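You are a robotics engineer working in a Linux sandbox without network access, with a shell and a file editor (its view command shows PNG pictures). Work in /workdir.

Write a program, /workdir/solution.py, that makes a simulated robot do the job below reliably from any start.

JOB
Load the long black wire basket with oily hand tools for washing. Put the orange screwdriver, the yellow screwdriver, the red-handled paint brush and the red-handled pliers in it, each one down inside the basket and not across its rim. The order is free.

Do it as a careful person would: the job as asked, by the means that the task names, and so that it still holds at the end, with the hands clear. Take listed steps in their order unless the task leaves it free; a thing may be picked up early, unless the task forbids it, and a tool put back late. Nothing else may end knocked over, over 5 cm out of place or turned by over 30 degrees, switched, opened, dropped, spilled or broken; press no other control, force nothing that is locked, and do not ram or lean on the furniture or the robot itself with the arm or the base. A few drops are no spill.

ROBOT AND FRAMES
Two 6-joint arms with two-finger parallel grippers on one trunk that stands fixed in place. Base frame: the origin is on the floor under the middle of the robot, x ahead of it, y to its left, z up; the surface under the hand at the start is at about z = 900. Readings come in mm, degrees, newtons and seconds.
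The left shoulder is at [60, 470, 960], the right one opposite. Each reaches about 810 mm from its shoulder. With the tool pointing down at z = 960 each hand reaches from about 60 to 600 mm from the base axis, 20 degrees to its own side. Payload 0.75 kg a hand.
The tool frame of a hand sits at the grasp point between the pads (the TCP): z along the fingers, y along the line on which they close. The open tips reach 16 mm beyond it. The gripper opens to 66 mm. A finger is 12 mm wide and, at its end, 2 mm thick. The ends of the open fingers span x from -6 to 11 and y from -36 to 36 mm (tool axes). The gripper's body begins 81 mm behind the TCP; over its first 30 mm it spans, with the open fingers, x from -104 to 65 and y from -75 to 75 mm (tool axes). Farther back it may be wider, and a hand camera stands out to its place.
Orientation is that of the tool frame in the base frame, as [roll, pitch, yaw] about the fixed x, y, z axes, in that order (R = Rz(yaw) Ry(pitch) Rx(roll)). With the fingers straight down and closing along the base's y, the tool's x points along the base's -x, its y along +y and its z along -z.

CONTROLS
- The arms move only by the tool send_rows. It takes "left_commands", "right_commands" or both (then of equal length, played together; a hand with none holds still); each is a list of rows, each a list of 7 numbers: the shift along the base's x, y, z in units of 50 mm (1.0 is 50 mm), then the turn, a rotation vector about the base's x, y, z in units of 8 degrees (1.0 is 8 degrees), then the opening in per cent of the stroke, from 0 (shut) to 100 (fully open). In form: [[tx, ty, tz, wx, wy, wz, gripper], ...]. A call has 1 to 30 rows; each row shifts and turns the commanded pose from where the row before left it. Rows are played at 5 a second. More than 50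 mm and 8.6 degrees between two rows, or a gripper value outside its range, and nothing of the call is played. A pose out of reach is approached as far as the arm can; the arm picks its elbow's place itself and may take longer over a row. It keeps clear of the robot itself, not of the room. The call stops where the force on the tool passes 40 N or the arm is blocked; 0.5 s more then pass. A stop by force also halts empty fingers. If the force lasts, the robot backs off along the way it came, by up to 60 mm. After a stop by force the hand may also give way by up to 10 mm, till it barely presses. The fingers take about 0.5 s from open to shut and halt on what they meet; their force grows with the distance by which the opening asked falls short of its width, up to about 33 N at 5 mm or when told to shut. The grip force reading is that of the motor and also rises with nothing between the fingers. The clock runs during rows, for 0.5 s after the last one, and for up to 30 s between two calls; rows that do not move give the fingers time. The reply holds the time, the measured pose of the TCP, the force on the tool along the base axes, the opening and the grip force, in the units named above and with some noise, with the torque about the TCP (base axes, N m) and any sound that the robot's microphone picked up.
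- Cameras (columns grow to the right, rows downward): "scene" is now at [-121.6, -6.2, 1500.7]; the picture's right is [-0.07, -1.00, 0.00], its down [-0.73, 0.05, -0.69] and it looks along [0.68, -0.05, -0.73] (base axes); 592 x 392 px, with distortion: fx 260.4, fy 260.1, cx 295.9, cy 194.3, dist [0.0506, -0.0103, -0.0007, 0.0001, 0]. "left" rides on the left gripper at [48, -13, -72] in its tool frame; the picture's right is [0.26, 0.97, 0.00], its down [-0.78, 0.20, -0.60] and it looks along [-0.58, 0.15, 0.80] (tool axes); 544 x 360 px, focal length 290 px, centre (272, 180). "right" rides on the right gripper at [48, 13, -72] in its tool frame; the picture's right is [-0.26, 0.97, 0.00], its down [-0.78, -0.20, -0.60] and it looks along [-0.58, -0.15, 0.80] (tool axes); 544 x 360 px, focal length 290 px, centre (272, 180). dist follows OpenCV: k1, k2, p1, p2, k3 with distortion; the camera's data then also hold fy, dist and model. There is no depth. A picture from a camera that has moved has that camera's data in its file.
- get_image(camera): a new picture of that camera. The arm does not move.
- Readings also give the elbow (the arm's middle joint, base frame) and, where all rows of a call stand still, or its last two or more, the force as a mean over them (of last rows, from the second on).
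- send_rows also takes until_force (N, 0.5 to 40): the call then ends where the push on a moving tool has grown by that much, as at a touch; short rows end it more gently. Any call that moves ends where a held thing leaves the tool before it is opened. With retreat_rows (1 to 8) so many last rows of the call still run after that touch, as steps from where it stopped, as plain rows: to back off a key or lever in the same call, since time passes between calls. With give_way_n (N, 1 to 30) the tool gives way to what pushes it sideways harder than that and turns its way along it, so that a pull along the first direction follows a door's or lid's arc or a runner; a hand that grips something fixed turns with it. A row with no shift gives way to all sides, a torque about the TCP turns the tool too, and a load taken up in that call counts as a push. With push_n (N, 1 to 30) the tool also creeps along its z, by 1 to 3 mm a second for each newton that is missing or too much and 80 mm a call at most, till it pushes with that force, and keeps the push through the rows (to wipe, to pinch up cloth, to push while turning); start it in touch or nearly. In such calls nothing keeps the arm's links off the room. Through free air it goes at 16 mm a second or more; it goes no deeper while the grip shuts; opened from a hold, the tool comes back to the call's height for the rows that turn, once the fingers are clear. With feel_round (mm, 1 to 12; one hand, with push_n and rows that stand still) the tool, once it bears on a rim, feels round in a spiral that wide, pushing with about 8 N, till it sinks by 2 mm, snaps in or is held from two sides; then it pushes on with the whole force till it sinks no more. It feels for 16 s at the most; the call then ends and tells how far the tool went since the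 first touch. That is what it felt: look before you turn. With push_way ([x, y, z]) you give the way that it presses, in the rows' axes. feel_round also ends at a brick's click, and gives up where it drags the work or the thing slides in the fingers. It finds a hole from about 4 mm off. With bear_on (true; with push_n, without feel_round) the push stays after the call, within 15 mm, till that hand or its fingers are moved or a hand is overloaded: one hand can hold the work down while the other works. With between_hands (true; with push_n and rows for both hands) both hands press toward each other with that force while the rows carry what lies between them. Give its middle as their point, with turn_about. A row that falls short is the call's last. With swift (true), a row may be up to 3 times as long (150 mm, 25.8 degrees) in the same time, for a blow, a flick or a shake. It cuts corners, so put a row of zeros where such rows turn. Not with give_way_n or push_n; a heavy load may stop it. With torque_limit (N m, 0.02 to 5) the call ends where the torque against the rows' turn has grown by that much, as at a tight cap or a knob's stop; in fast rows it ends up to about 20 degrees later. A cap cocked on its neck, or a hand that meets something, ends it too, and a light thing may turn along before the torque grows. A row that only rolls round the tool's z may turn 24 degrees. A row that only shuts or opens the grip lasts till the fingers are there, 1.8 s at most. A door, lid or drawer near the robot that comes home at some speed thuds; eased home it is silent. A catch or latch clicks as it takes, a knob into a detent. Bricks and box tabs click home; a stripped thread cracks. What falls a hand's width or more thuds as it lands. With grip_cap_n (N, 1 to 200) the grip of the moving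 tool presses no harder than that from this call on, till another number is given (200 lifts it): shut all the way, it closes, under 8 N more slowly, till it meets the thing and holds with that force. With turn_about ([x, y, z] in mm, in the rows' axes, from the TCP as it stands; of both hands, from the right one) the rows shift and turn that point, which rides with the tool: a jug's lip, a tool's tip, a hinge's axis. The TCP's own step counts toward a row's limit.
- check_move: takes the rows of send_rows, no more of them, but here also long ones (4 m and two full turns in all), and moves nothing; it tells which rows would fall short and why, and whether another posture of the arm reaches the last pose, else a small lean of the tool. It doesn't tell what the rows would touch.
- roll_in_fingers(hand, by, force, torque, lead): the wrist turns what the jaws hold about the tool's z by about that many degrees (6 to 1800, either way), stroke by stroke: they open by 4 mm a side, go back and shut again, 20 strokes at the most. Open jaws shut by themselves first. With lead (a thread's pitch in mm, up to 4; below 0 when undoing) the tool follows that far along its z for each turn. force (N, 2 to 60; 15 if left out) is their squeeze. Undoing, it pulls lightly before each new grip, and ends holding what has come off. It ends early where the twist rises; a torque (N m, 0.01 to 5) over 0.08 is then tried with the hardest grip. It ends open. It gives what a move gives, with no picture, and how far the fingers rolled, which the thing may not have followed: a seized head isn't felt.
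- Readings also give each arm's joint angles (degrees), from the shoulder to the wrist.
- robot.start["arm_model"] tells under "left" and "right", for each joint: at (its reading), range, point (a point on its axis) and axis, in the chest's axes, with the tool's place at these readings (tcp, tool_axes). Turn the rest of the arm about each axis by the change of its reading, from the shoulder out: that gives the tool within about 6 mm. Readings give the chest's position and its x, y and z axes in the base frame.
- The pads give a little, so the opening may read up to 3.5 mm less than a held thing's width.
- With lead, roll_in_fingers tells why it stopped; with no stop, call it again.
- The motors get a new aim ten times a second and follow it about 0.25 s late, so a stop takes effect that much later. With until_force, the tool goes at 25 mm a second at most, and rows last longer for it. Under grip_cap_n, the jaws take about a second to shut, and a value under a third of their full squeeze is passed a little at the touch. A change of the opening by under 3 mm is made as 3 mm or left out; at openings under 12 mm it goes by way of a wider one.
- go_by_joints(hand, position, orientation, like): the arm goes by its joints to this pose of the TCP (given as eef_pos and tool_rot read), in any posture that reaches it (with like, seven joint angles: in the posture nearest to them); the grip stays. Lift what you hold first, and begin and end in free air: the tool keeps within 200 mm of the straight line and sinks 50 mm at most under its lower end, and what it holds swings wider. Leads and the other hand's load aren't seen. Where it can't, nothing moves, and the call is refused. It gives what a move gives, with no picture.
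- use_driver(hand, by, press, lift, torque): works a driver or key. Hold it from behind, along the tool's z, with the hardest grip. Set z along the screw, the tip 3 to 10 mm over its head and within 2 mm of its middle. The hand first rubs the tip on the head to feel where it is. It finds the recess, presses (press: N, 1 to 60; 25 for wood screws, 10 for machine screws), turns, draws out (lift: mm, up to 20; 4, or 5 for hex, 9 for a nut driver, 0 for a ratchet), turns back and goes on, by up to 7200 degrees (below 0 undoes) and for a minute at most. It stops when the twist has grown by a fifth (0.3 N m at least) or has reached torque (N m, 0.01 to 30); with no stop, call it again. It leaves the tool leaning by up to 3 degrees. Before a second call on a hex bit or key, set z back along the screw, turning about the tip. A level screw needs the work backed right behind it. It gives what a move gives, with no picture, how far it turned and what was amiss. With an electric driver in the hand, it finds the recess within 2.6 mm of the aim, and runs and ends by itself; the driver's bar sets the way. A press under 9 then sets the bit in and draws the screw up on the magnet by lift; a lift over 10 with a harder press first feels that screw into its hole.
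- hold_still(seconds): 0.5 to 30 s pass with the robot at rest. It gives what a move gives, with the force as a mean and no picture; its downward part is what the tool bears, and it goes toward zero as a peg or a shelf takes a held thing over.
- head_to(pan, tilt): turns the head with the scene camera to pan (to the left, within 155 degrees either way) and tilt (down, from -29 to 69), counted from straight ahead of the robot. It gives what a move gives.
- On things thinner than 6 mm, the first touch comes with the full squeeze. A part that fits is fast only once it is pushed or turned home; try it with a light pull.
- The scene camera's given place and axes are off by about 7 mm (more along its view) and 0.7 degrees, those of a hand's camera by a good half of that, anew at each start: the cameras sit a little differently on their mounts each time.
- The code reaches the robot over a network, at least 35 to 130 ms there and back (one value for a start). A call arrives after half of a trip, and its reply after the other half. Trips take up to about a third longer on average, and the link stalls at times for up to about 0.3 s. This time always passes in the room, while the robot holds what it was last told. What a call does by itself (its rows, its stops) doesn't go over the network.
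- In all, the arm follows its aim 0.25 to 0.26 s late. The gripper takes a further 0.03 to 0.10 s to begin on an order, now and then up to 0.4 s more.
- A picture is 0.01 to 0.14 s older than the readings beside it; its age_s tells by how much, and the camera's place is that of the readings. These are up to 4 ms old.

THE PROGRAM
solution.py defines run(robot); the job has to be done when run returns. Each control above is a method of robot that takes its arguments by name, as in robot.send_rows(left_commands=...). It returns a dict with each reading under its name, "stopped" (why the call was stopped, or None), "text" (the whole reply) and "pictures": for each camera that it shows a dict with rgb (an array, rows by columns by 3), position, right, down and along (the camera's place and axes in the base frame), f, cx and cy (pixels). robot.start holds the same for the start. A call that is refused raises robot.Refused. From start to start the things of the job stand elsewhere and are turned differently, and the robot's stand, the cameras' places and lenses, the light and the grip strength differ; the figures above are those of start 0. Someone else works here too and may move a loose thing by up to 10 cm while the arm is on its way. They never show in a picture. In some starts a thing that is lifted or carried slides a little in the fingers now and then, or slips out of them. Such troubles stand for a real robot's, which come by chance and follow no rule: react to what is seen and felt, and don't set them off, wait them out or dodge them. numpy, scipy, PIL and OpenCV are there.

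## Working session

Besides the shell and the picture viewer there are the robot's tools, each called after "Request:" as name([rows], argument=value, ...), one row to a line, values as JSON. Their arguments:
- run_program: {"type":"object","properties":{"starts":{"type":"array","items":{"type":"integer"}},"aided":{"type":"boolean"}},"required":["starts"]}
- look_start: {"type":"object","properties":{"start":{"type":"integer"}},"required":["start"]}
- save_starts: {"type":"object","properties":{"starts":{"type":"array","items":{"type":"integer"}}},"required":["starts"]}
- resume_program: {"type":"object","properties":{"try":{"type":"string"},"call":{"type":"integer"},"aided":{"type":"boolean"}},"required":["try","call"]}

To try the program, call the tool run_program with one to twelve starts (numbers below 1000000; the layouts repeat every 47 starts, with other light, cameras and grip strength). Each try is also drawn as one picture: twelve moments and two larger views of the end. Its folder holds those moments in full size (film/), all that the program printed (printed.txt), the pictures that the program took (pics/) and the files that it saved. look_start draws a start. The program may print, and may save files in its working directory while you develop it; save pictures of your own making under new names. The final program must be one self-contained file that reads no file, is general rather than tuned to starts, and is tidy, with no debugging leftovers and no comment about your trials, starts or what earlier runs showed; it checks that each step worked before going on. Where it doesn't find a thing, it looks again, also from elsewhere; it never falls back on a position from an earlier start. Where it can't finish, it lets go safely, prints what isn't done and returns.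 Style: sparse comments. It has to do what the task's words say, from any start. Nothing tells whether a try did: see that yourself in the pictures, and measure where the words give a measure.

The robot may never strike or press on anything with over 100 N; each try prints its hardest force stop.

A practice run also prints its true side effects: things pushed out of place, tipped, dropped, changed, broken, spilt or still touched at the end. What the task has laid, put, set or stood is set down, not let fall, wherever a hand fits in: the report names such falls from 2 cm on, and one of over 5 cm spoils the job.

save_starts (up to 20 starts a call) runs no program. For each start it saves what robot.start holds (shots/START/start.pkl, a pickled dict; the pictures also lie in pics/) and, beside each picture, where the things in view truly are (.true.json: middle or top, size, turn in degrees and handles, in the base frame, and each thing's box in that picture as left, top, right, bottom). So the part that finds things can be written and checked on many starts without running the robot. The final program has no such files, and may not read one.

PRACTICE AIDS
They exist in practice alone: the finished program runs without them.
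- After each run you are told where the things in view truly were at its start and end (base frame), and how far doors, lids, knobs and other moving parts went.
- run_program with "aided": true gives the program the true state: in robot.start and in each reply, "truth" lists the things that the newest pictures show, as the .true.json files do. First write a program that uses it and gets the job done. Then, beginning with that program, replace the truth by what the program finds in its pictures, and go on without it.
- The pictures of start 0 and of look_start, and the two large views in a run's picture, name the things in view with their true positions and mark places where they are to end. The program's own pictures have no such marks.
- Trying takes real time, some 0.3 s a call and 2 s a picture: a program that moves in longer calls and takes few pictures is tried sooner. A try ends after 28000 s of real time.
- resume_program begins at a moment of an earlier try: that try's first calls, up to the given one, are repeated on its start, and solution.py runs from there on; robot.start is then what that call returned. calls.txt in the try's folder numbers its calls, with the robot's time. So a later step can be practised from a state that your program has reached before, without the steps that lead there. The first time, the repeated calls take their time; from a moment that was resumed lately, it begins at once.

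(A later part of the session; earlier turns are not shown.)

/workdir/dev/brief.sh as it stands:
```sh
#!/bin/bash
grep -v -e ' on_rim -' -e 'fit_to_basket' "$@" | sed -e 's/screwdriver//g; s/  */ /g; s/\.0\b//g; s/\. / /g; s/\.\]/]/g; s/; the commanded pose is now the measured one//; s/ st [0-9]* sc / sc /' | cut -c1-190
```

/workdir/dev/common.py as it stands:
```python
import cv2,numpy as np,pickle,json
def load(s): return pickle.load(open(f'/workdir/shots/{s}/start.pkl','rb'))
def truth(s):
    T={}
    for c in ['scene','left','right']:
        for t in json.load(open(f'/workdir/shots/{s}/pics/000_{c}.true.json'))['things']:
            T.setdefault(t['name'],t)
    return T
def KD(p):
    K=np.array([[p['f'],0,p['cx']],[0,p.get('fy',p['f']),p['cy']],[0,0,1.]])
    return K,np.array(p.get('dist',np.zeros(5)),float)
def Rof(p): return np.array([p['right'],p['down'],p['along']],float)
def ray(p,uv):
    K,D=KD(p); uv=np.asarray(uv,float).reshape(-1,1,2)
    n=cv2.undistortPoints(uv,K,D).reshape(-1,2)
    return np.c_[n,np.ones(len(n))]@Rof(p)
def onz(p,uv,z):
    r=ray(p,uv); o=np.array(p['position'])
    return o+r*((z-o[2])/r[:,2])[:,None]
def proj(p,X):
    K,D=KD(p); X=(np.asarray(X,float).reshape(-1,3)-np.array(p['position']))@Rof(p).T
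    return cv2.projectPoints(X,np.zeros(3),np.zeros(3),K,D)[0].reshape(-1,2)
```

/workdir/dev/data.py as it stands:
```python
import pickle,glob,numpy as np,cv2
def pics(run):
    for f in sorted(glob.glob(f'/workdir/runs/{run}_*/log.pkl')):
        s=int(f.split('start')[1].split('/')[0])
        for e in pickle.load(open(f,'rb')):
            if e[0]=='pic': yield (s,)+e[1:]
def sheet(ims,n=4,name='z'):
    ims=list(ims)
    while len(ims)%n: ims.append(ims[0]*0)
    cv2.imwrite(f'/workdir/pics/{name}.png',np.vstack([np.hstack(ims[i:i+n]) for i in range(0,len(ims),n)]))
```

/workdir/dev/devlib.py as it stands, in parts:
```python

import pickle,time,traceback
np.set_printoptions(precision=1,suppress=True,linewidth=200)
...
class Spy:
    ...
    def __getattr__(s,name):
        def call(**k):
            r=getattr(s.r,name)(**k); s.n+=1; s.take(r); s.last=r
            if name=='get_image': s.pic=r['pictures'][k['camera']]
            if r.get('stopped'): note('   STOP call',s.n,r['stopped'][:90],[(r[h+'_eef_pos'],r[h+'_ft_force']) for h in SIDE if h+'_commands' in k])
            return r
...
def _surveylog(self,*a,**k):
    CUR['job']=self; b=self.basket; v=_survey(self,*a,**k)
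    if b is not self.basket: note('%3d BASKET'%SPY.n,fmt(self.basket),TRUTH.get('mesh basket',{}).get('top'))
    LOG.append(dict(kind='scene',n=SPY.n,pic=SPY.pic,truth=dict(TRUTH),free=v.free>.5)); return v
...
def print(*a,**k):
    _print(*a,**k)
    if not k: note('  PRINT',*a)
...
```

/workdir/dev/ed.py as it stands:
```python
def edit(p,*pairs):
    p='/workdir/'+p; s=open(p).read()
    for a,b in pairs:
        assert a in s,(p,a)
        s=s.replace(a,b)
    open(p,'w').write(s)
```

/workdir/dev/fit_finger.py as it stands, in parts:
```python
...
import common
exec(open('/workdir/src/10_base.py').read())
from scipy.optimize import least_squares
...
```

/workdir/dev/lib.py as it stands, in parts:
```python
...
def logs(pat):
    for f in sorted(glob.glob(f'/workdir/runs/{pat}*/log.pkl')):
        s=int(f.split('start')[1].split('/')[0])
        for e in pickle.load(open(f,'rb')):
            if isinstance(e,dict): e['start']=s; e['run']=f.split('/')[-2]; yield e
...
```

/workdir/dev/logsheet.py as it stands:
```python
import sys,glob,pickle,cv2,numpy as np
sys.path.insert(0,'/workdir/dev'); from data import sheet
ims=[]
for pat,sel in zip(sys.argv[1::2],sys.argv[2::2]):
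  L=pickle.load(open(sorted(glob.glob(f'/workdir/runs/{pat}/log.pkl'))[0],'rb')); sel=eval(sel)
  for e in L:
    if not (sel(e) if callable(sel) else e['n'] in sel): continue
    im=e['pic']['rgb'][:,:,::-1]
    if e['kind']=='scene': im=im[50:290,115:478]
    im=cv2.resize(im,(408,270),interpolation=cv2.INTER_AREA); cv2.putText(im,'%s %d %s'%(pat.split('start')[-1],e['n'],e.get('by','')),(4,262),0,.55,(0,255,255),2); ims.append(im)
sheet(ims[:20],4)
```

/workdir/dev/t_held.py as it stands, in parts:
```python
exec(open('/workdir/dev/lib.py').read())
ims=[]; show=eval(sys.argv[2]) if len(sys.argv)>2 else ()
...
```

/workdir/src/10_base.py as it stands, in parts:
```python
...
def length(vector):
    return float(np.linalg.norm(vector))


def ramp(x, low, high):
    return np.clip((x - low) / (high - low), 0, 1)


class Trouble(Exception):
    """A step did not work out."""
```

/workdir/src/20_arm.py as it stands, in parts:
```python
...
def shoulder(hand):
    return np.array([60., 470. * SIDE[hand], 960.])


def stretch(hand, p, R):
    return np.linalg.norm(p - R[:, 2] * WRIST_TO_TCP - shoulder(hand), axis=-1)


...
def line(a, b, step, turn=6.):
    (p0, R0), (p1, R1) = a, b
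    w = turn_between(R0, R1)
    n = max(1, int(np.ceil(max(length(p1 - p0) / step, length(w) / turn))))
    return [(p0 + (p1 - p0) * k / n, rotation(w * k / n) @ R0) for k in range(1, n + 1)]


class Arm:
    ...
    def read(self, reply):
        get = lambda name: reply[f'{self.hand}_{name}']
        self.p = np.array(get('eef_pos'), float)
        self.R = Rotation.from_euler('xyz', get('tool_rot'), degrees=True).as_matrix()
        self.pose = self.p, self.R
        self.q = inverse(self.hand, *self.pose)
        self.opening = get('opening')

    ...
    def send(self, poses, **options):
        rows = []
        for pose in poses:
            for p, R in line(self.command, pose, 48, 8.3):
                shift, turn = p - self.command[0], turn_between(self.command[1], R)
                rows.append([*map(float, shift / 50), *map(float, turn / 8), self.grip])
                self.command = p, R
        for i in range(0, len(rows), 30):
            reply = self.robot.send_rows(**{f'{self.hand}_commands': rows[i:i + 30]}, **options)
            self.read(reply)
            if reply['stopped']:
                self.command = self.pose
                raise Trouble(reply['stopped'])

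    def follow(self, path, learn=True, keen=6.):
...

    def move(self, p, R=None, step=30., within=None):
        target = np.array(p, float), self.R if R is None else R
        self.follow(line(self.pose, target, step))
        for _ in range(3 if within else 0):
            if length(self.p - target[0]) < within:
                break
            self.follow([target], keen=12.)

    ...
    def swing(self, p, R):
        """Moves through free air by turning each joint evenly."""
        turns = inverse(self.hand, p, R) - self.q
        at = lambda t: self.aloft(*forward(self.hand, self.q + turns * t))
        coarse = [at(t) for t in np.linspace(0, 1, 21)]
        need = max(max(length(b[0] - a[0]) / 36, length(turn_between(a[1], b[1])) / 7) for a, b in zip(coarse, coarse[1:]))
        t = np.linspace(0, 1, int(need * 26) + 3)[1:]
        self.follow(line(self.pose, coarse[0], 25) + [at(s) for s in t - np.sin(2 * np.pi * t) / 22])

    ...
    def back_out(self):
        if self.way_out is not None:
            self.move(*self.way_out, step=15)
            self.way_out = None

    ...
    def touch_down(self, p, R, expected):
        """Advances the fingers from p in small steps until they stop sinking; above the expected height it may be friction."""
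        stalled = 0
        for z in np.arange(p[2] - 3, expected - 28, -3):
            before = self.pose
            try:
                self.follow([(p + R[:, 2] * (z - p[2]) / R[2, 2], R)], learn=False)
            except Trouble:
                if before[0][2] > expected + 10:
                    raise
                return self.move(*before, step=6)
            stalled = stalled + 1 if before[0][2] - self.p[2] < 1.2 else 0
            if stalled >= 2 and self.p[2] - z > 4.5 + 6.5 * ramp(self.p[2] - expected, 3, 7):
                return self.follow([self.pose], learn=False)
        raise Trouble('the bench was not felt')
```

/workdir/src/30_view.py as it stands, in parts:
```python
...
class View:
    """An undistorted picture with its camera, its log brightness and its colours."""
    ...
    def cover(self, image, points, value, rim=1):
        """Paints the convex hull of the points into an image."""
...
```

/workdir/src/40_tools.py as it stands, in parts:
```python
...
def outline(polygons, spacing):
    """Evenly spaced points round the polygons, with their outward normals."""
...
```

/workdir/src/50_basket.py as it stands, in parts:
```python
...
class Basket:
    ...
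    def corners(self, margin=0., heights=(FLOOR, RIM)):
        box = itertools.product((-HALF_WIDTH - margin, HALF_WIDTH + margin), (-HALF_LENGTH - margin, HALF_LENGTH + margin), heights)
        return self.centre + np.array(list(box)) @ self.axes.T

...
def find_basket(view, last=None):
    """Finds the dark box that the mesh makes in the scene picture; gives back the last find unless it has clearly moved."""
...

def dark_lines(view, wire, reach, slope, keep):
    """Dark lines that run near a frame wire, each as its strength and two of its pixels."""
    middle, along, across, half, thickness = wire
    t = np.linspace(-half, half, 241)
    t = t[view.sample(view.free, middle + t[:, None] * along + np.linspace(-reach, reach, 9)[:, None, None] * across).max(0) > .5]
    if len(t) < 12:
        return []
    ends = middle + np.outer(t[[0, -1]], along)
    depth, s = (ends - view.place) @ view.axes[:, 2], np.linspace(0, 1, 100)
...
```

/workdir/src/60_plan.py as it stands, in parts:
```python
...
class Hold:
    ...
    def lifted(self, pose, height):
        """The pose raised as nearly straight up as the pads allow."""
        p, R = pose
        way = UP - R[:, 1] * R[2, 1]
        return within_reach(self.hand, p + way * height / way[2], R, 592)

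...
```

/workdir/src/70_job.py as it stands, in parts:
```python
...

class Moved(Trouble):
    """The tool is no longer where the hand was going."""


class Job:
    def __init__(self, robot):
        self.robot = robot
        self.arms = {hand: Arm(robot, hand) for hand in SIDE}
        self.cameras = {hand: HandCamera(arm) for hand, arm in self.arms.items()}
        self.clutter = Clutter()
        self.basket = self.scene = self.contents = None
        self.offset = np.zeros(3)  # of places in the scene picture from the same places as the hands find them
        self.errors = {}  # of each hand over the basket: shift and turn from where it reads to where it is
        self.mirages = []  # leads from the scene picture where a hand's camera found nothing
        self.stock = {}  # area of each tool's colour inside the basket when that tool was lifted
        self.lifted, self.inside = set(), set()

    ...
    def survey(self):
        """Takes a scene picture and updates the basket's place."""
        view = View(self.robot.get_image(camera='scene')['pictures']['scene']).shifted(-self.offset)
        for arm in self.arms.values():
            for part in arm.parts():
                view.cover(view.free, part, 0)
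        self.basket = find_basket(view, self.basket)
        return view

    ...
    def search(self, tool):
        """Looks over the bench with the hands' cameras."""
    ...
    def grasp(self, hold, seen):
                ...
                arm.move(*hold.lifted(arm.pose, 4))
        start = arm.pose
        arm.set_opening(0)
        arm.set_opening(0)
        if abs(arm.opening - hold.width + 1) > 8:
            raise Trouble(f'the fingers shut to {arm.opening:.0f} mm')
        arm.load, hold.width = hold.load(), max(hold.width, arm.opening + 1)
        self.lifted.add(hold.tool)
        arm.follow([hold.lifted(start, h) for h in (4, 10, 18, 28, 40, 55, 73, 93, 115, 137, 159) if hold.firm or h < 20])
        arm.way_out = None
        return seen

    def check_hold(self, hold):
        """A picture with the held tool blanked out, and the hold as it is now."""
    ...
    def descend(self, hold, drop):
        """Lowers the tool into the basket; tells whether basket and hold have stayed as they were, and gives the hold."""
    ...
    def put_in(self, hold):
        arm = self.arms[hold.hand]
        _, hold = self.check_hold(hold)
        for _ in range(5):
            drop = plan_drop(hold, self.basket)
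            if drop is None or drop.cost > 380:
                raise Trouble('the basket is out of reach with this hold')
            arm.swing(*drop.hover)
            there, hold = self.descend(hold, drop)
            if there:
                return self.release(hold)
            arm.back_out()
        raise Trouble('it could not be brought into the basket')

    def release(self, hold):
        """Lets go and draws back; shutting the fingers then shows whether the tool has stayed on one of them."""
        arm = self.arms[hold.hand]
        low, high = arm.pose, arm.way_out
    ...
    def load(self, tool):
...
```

View /workdir/pics/z.png

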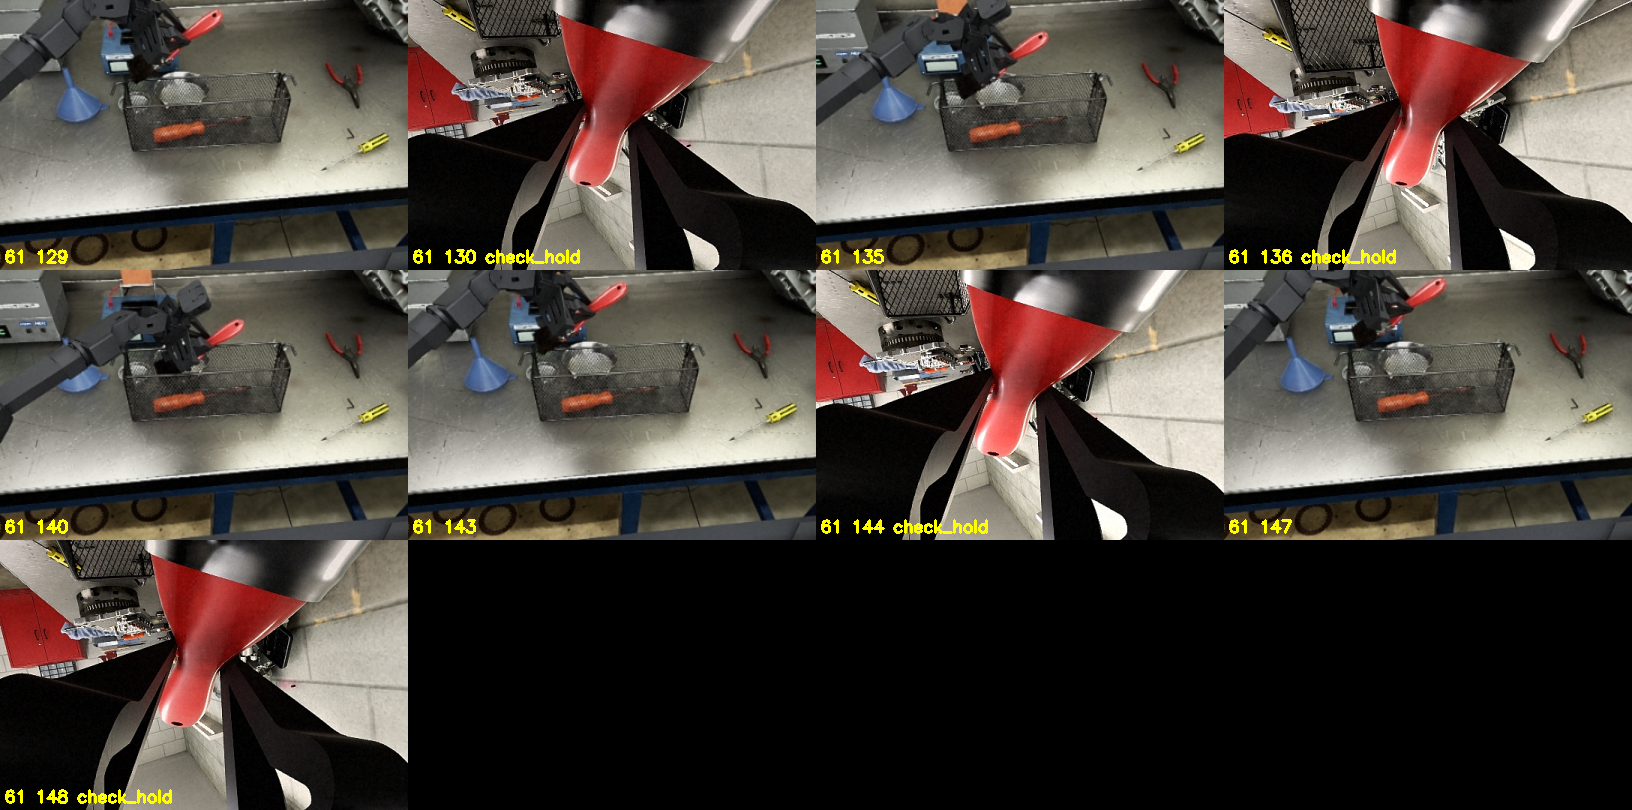

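```bash
cd /workdir && cat > dev/t_moved.py <<'E'
exec(open('/workdir/dev/lib.py').read())
def detail(v): return cv2.GaussianBlur(v.light,(0,0),.8)-cv2.GaussianBlur(v.light,(0,0),2.5)
run=None; out=[]; prevT={}
for e in logs(sys.argv[1]):
    if e['run']!=run: run=e['run']; ref=None; b=None; prevT={}; lastb=None
    for k,t in e['truth'].items():
        if k in prevT and k in('mesh basket','hex key','funnel') and length(np.subtract(t['centre'],prevT[k]['centre']))>1.5: print('   truth moved',run,e['n'],k,prevT[k]['centre'],t['centre'],prevT[k]['yaw'],t['yaw'],prevT[k]['t'],t['t'])
        prevT[k]=t
    if e['kind']!='scene': continue
    v=View(e['pic']); v.free=e['free'].astype(np.float32)
    if b is None: b=find_basket(v); ref=detail(v); continue
    d=detail(v); m=np.zeros_like(d); v.cover(m,b.corners(),1,7); inner=np.zeros_like(d); v.cover(inner,b.corners(),1,1); m*=1-cv2.erode(inner,np.ones((11,11)))
    free=cv2.erode(v.free,np.ones((5,5))); share=(m*free).sum()/m.sum(); m*=free
    c=lambda a,b:(a*b*m).sum()/np.sqrt((a*a*m).sum()*(b*b*m).sum())
    n=c(d,ref); sh=max(c(np.roll(d,s,ax),ref) for s in(-2,2) for ax in (0,1))
    out.append(n)
    if n<.8: print(run,e['n'],'share %.2f ncc %.2f shifted %.2f'%(share,n,sh))
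    ref=np.where(free>.5,d,ref)
print(len(out),np.percentile(out,[1,5,25,50]).round(2).tolist())
E
python3 dev/t_moved.py '02[356]'
```

```text
Traceback (most recent call last):
  File "/workdir/dev/t_moved.py", line 7, in <module>
    if k in prevT and k in('mesh basket','hex key','funnel') and length(np.subtract(t['centre'],prevT[k]['centre']))>1.5: print('   truth moved',run,e['n'],k,prevT[k]['centre'],t['centre'],prevT[k]['yaw'],t['yaw'],prevT[k]['t'],t['t'])
                                                                                    ~^^^^^^^^^^
KeyError: 'centre'
```

```bash
cd /workdir && python3 - <<'E'
import sys; sys.path.insert(0,'/workdir/dev'); from ed import edit
edit('dev/t_moved.py',("    for k,t in e['truth'].items():\n","    for k,t in e['truth'].items():\n        t=dict(t,centre=np.array(t.get('centre',t.get('top')))[:2])\n"))
E
python3 dev/t_moved.py '02[356]'
```

```text
   truth moved 025_start72 84 mesh basket [453.  33.] [455.  33.] -88.0 -87.0 101.5 120.1
   truth moved 026_start55 75 mesh basket [477. -52.] [480. -51.] -89.0 -88.0 104.7 122.8
026_start55 75 share 1.00 ncc 0.79 shifted 0.53
   truth moved 026_start57 46 mesh basket [495. -30.] [500. -28.] -90.0 -90.0 71.0 82.2
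   truth moved 026_start57 55 mesh basket [500. -28.] [505. -26.] -90.0 -91.0 82.2 92.5
026_start57 57 share 0.96 ncc 0.50 shifted 0.53
   truth moved 026_start61 87 mesh basket [495. -80.] [500. -80.] -90.0 -91.0 115.7 135.1
026_start61 87 share 1.00 ncc 0.71 shifted 0.61
692 [0.88, 0.95, 0.98, 0.99]
```

```bash
cd /workdir && b(){ dev/brief.sh runs/026_start$1/notes.txt | grep -v ' inspect' | cut -c1-150; }; echo 55; b 55 | grep -B7 -A3 'PRINT yel'; echo 57; b 57 | sed -n 2,18p; echo 58; b 58 | grep -B3 -A3 'PRINT ora'; echo 60;  b 60 | grep -B5 -A3 'PRINT pli'
```

```text
55
144 233s plan_pick H(right yel t22 l0 -) S([ 372 -390 912] 94 seen 1.00 m 0.80 f 0.73 sc 1.19)
148 244s sight S([ 382 -412 914] 91 seen 0.74 m 0.90 f 0.68 sc 1.42) 
154 250s sight S([ 380 -414 918] 90 seen 0.69 m 0.95 f 0.66 sc 1.40) 
157 253s sight S([ 378 -411 915] 90 seen 0.66 m 0.96 f 0.66 sc 1.41) 
160 256s sight S([ 378 -409 913] 90 seen 0.66 m 0.96 f 0.69 sc 1.44) 
169 264s touch_down - p[ 377 -409 918] op 40 g0 F[1.4, -1.5, 10.2] exp 920
170 264s sight S([ 379 -395 903] 90 seen 0.76 m 0.95 f 0.62 sc 1.36) 
 PRINT yellow : a finger has not come down to the bench
173 274s locate S([ 372 -390 912] 94 seen 1.00 m 0.81 f 0.73 sc 1.20) yellow T([379, -364, 913] yaw 90 tilt 2 z [898, 929])
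173 274s plan_pick H(right yel t11 l0 +) S([ 372 -390 912] 94 seen 1.00 m 0.81 f 0.73 sc 1.20)
177 285s sight S([ 385 -396 913] 91 seen 1.00 m 0.99 f 0.93 sc 1.95) 
57
 16 45s locate S([404 35 917] 86 seen 1.00 m 0.46 f 0.47 sc 0.71) orange T([410, 64, 920] yaw 88 tilt 3 z [896, 944])
 16 45s plan_pick H(right ora t-33 l30 +) S([404 35 917] 86 seen 1.00 m 0.46 f 0.47 sc 0.71)
 21 58s sight S([425 39 918] 93 seen 0.94 m 0.69 f 0.76 sc 1.35) 
 25 64s sight S([407 35 915] 93 seen 1.00 m 0.99 f 0.87 sc 1.63) 
 28 66s sight S([403 39 917] 94 seen 0.92 m 0.99 f 0.94 sc 1.64) 
 33 71s sight S([403 39 914] 94 seen 0.95 m 0.91 f 0.83 sc 1.47) 
 45 82s touch_down - p[401 32 924] op 55 g0 F[-5.4, -6.8, 2.2] exp 926
 46 82s sight S([402 38 916] 94 seen 0.79 m 0.81 f 0.61 sc 1.20) 
 51 87s touch_down - p[405 41 922] op 42.9 g0 F[-8.8, -10.1, 2.8] exp 921
 54 92s grasp S([403 39 914] 94 seen 0.95 m 0.91 f 0.83 sc 1.47) p[ 310 41 1067] op 25.3 g30 F[0.3, -0.4, -10.1]
 55 92s check_hold H(right ora t-45 l30 +) m 0.87 op 25.3 p[ 310 41 1067] T([315, 67, 1058] yaw 90 tilt 21 z [1032, 1084])
 58 97s check_hold H(right ora t-45 l30 +) m 0.76 op 25 p[ 497 -234 1170] T([499, -208, 1157] yaw 92 tilt 20 z [1113, 1201])
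 64 102s check_hold H(right ora t-45 l30 +) m 0.81 op 25 p[ 501 -243 1167] T([504, -217, 1153] yaw 92 tilt 24 z [1103, 1203])
 69 107s check_hold H(right ora t-45 l30 +) m 0.76 op 25 p[ 503 -170 1106] T([505, -146, 1091] yaw 92 tilt 23 z [1039, 1143])
 82 126s put_in - D(c167 [ 499 -240 1165]->[ 498 -84 1035] z[ 3 3 -9]) T([540, -52, 920] yaw 86 tilt 90 z [904, 935])
 84 BASKET B([507 -25] 0.8 0.57) [506, -27, 905]
 87 140s locate - orange T([540, -52, 920] yaw 86 tilt 90 z [904, 935])
58
 53 96s check_hold H(right ora t11 l0 +) m 0.86 op 25.5 p[ 475 -167 1135] T([475, -145, 1165] yaw 91 tilt 47 z [1060, 1271])
 59 100s check_hold H(right ora t11 l0 +) m 0.87 op 25.5 p[ 474 -161 1133] T([474, -138, 1163] yaw 92 tilt 48 z [1057, 1270])
 STOP call 61 stopped in row 1 (right hand): the held thing left the tool; the commanded pose is now the [([469.4, -165, 1093.5], [-12.4, -5.8, -8.7])
 PRINT orange : stopped in row 1 (right hand): the held thing left the tool
 69 122s locate - orange T([437, -80, 924] yaw 106 tilt 3 z [900, 948])
 71 129s locate S([364 240 909] 92 seen 1.00 m 0.84 f 0.70 sc 1.38) paint brush T([358, 292, 908] yaw 92 tilt 0 z [900, 917])
 71 129s plan_pick H(left pai t22 l0 +) S([364 240 909] 92 seen 1.00 m 0.84 f 0.70 sc 1.38)
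60
222 320s locate S([ 574 -505 907] 30 seen 1.00 m 0.82 f 0.49 sc 1.22) pliers T([539, -525, 906] yaw -77 tilt 0 z [899, 914])
222 320s plan_pick H(right pli t-22 l0 - g0) S([ 574 -505 907] 30 seen 1.00 m 0.82 f 0.49 sc 1.22)
226 329s sight S([ 595 -520 906] 29 seen 0.95 m 0.95 f 0.75 sc 1.62) 
232 336s sight S([ 590 -518 907] 28 seen 0.45 m 0.99 f 0.36 sc 1.05) 
237 340s sight - 
 PRINT pliers: it is no longer under the hand
240 348s locate S([ 512 -493 907] 52 seen 1.00 m 0.77 f 0.39 sc 1.01) pliers T([483, -528, 906] yaw -53 tilt 0 z [899, 914])
240 348s plan_pick H(right pli t-33 l0 - g0) S([ 512 -493 907] 52 seen 1.00 m 0.77 f 0.39 sc 1.01)
244 359s sight S([ 529 -499 907] 54 seen 0.68 m 0.83 f 0.47 sc 1.03) 
```

```bash
cd /workdir && python3 - <<'E'
import glob,re,pickle
for d in sorted(glob.glob('runs/02[56]*')):
    L=open(d+'/notes.txt').read().split('\n')
    g=[re.search(r' g(\d+) F',l).group(1) for l in L if ' grasp ' in l]
    picks=[];cur=None
    for l in L:
        if ' plan_pick ' in l: cur=re.search(r'H\((.*?)\)',l).group(1)
        if ' check_hold ' in l and 'H(' in l:
            h=re.search(r'H\((.*?)\)',l).group(1)
            if h!=cur: picks.append(cur+' => '+h[10:]); cur=h
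    T=pickle.load(open(d+'/log.pkl','rb'))[-1]['truth']
    print(d[5:],'g',g[0],[int(T[n]['foot_top_z'][1]) for n in('orange screwdriver','paint brush','yellow screwdriver','ring pliers')],picks)
E
```

```text
025_start50 g 32 [941, 964, 955, 1040] []
025_start53 g 33 [935, 922, 944, 983] ['right pli t22 l0 + g0 => t37 l-12 + g0', 'right pli t37 l-12 + g0 => t25 l-5 + g0', 'right pli t25 l-5 + g0 => t42 l-24 + g0', 'right pli t42 l-24 + g0 => t27 l-11 + g0', 'right pli t27 l-11 + g0 => t25 l-5 + g0']
025_start59 g 21 [948, 922, 950, 957] ['right pli t-33 l8 - g0 => t-44 l33 - g0', 'right pli t11 l0 + g1 => t5 l12 + g1']
025_start72 g 22 [948, 934, 963, 958] []
026_start48 g 24 [948, 921, 927, 971] ['right ora t11 l-15 + => t4 l-15 +', 'right ora t4 l-15 + => t21 l-15 +']
026_start49 g 28 [935, 935, 946, 957] ['left pai t-33 l0 + => -62 l-1 +']
026_start51 g 33 [943, 961, 927, 974] ['right ora t11 l-15 + => t9 l-15 +']
026_start52 g 33 [948, 965, 924, 952] []
026_start54 g 33 [948, 921, 924, 940] []
026_start55 g 33 [941, 922, 970, 947] []
026_start56 g 28 [935, 922, 969, 989] ['right pli t22 l0 + g0 => t25 l-11 + g0', 'right pli t25 l-11 + g0 => t24 l-8 + g0']
026_start57 g 30 [941, 923, 928, 965] ['right ora t-33 l30 + => t-45 l30 +', 'right pli t-22 l0 + g0 => t-11 l-10 + g0']
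026_start58 g 30 [948, 953, 988, 990] []
026_start60 g 24 [945, 922, 934, 949] []
026_start61 g 28 [940, 953, 954, 973] []
026_start62 g 26 [948, 959, 955, 976] []
```

```bash
cd /workdir && dev/brief.sh runs/025_start50/notes.txt | grep -v -e ' sight' | tail -14 | cut -c1-170; python3 dev/logsheet.py 025_start50 'range(432,480)'
```

```text
434 678s grasp S([ 485 -516 906] -152 seen 0.59 m 1.00 f 0.62 sc 1.20) p[ 529 -514 1069] op 12.2 g33 F[0.6, -0.9, -9.9]
435 678s find_in_hand S([ 449 -513 1055] -154 seen 0.33 m 0.98 f 0.00 sc 0.00) op 12.2 p[ 529 -515 1069] T([495, -501, 1060] yaw 93 tilt 1 z [1050, 1070])
435 678s check_hold H(right pli t-11 l0 + g1) 
438 682s find_in_hand S([ 425 -206 1115] -91 seen 0.38 m 0.97 f 0.00 sc 0.00) op 12.2 p[ 433 -180 1190] T([433, -181, 1151] yaw 117 tilt 69 z [1044, 1258])
438 682s check_hold H(right pli t-11 l0 + g1) 
443 686s find_in_hand S([ 437 -196 1118] -86 seen 0.38 m 0.96 f 0.00 sc 0.00) op 12.2 p[ 443 -169 1194] T([443, -171, 1154] yaw 121 tilt 69 z [1047, 1260])
443 686s check_hold H(right pli t-11 l0 + g1) 
447 689s find_in_hand S([ 436 -195 1065] -87 seen 0.38 m 0.96 f 0.00 sc 0.00) op 12.2 p[ 442 -168 1141] T([443, -171, 1101] yaw 121 tilt 69 z [994, 1208])
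447 689s check_hold H(right pli t-11 l0 + g1) 
460 704s put_in - D(c159 [ 438 -174 1190]->[ 438 -174 1069] z[ 8 2 -5]) T([463, -169, 960] yaw 106 tilt 81 z [879, 1040])
466 719s inspect B([ 427 -108] 1 0.74) offset [14.3 -6 0 ] contents [2507, 6040, 1614, 6529]
466 719s locate - pliers T([463, -169, 960] yaw 106 tilt 81 z [879, 1040])
469 722s inspect B([ 427 -108] 1 0.74) offset [14.3 -6 0 ] contents [2687, 5891, 1582, 6317]
 PRINT All four tools are in the basket.
```

View /workdir/pics/z.png

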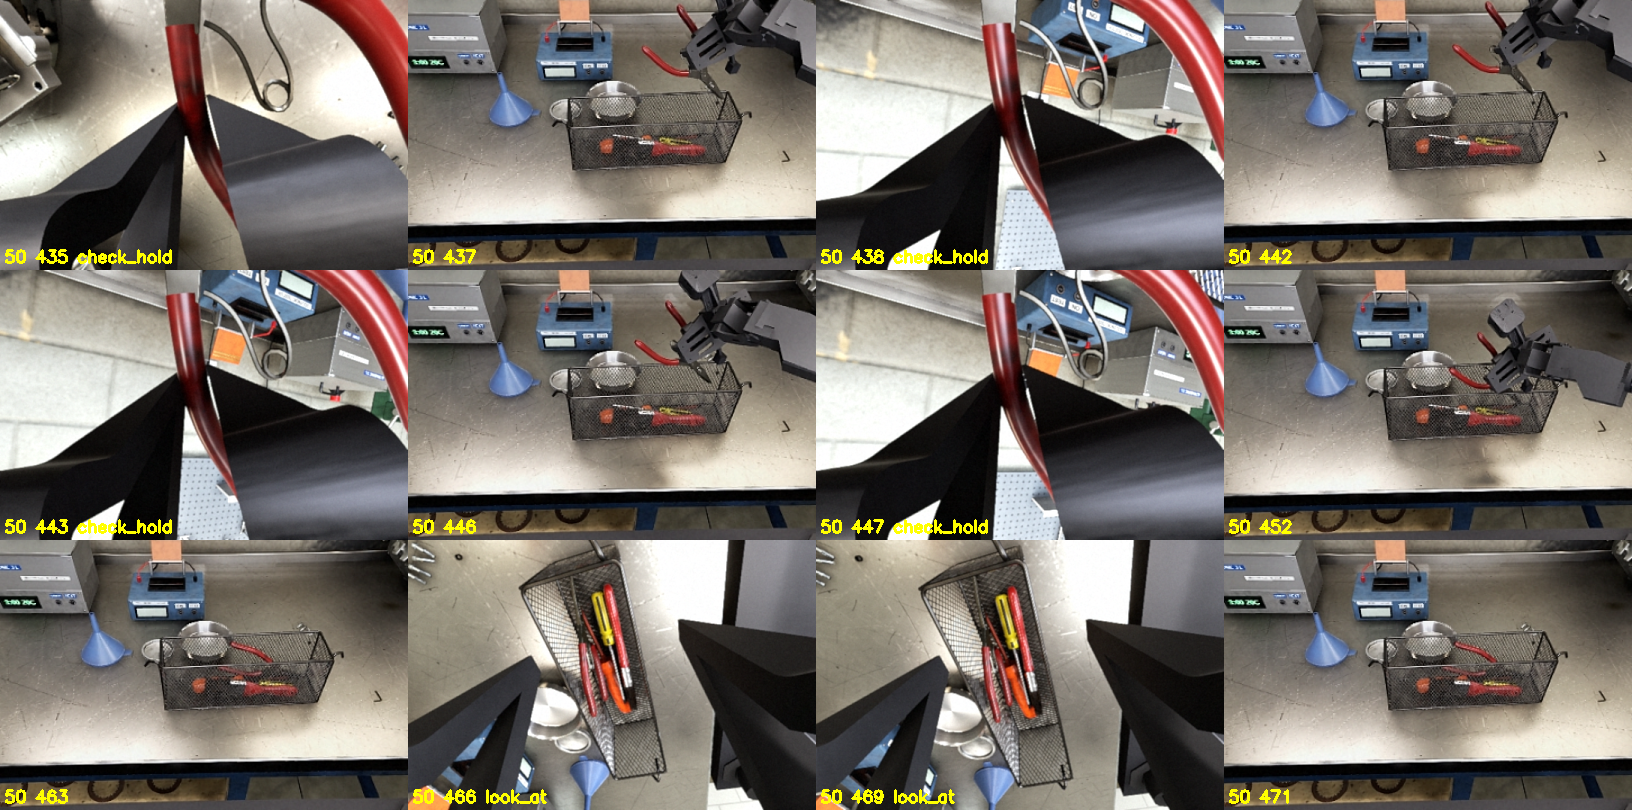

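```bash
cd /workdir && python3 - <<'E'
import sys; sys.path.insert(0,'/workdir/dev'); from ed import edit
edit('src/10_base.py',
('''    """A step did not work out."""
''','''    """A step did not work out."""


class Blocked(Trouble):
    """A move was stopped by force."""


class Moved(Trouble):
    """The tool is no longer where the hand was going."""
'''))
edit('src/20_arm.py',
("self.opening = get('opening')","self.opening, self.force = get('opening'), get('ft_force')"),
("raise Trouble(reply['stopped'])","raise (Blocked if 'force' in reply['stopped'] else Trouble)(reply['stopped'])"),
("""    def move(self, p, R=None""","""    def glide(self, path):
        \"\"\"Follows a path through free air. Near full stretch friction reads as a large force, so a stop there is not final.\"\"\"
        for _ in range(4):
            try:
                return self.follow(path)
            except Blocked:
                if stretch(self.hand, *self.pose) < 555:
                    raise
                path = path[np.argmin([length(p - self.p) for p, _ in path]):]
        self.follow(path)

    def move(self, p, R=None"""),
("self.follow(line(self.pose, coarse[0], 25)","self.glide(line(self.pose, coarse[0], 25)"),
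("self.move(*self.way_out, step=15)","self.glide(line(self.pose, self.way_out, 15))"),
("""        stalled = 0
        for z in np.arange(p[2] - 3, expected - 28, -3):""","""        step = np.clip(length(p - shoulder(self.hand)) / 125, 1.5, 3)  # the arm is stiffer close in
        stalled = 0
        for z in np.arange(p[2] - step, expected - 28, -step):"""),
("""            stalled = stalled + 1 if before[0][2] - self.p[2] < 1.2 else 0
            if stalled >= 2 and self.p[2] - z > 4.5 + 6.5 * ramp(self.p[2] - expected, 3, 7):""",
"""            stalled = stalled + 1 if before[0][2] - self.p[2] < .4 * step else 0
            behind = (self.p[2] - z) / step
            if (stalled >= 2 and behind > 1.5 + 2.2 * ramp(self.p[2] - expected, 3, 7)) or (stalled and self.force[2] > 28):"""),
("""            except Trouble:
                if before[0][2]""","""            except Blocked:
                if before[0][2]"""))
edit('src/50_basket.py',
("""def dark_lines(""","""def likeness(view, detail, earlier, basket):
    \"\"\"Correlation of the fine detail in two scene pictures along the basket's outline.\"\"\"
    hull = np.zeros_like(detail)
    view.cover(hull, basket.corners(), 1)
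    band = (cv2.dilate(hull, np.ones((7, 7))) - cv2.erode(hull, np.ones((11, 11)))) * cv2.erode(view.free, np.ones((5, 5)))
    a, b = detail * band, earlier * band
    return (a * b).sum() / (length(a) * length(b) + 1e-9)


def dark_lines("""))
edit('src/70_job.py',
('''class Moved(Trouble):
    """The tool is no longer where the hand was going."""


''',''),
("self.basket = self.scene = self.contents = None","self.basket = self.scene = self.detail = self.contents = None"),
("""        self.basket = find_basket(view, self.basket)
        return view""","""        detail = cv2.GaussianBlur(view.light, (0, 0), .8) - cv2.GaussianBlur(view.light, (0, 0), 2.5)
        if self.basket is None or likeness(view, detail, self.detail, self.basket) < .8:
            self.basket = find_basket(view, self.basket)
        self.detail = np.where(view.free > .5, detail, 0 if self.detail is None else self.detail)
        return view"""),
("arm.follow([hold.lifted(start, h)","arm.glide([hold.lifted(start, h)"),
("""        _, hold = self.check_hold(hold)
        for _ in range(5):""","""        _, hold = self.check_hold(hold)
        blocked = False
        for _ in range(5):"""),
("""            there, hold = self.descend(hold, drop)
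            if there:
                return self.release(hold)
            arm.back_out()""","""            try:
                there, hold = self.descend(hold, drop)
            except Blocked:
                if blocked:
                    raise
                there, blocked = False, True
            if there:
                return self.release(hold)
            arm.back_out()"""))
edit('dev/devlib.py',("r['stopped'][:90],[(r[h+'_eef_pos'],r[h+'_ft_force'])","re.sub(r'the force on the tool passed its limit|; the comm.*|.the readings.*','',r['stopped']),[(r[h+'_eef_pos'],r[h+'_ft_force'],int(stretch(h,np.array(r[h+'_eef_pos']),Rotation.from_euler('xyz',r[h+'_tool_rot'],degrees=True).as_matrix())))"),("import pickle,","import re,pickle,"))
E
grep -n "on_rim\|level" src/*.py | cut -c1-160
```

```text
src/20_arm.py:17:    """The pose, drawn level toward the shoulder as far as is needed."""
src/40_tools.py:94:    level: float = BENCH  # of what it lies on
src/40_tools.py:131:def candidates(view, tool, paint, low, high, yaws, level, cell=3.):
src/40_tools.py:133:    grid = np.stack([*np.meshgrid(xs, ys), np.full((len(ys), len(xs)), level + tool.height)], -1)
src/40_tools.py:146:            best.append((score, np.array([x, y, level + tool.height]), yaw))
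src/40_tools.py:206:def find_tool(view, tool, low, high, yaws=range(0, 360, 6), level=BENCH, guess=None):
src/40_tools.py:207:    """The best sighting of the tool lying level with its origin between two corners, or None."""
src/40_tools.py:208:    paint = view.paint(tool, np.r_[(low + high) / 2, level])
src/40_tools.py:210:    leads = candidates(view, tool, paint, low, high, yaws, level)
src/40_tools.py:216:        s.fill, s.level = fill, level
src/70_job.py:115:    def on_rim(self, view, tool):
src/70_job.py:117:        seen = find_tool(view, tool, self.basket.centre[:2] - reach, self.basket.centre[:2] + reach, level=RIM + 3)
src/70_job.py:133:        seen = best_of(find_tool(view, form, low, high, yaws, lead.level, lead) for form in hold.tool.forms(hold.grip))
src/70_job.py:174:        if seen.level > BENCH:
src/70_job.py:300:            across = self.on_rim(self.inspect(), tool)
src/70_job.py:351:            if (seen and seen.plain) or self.on_rim(above, tool):
```

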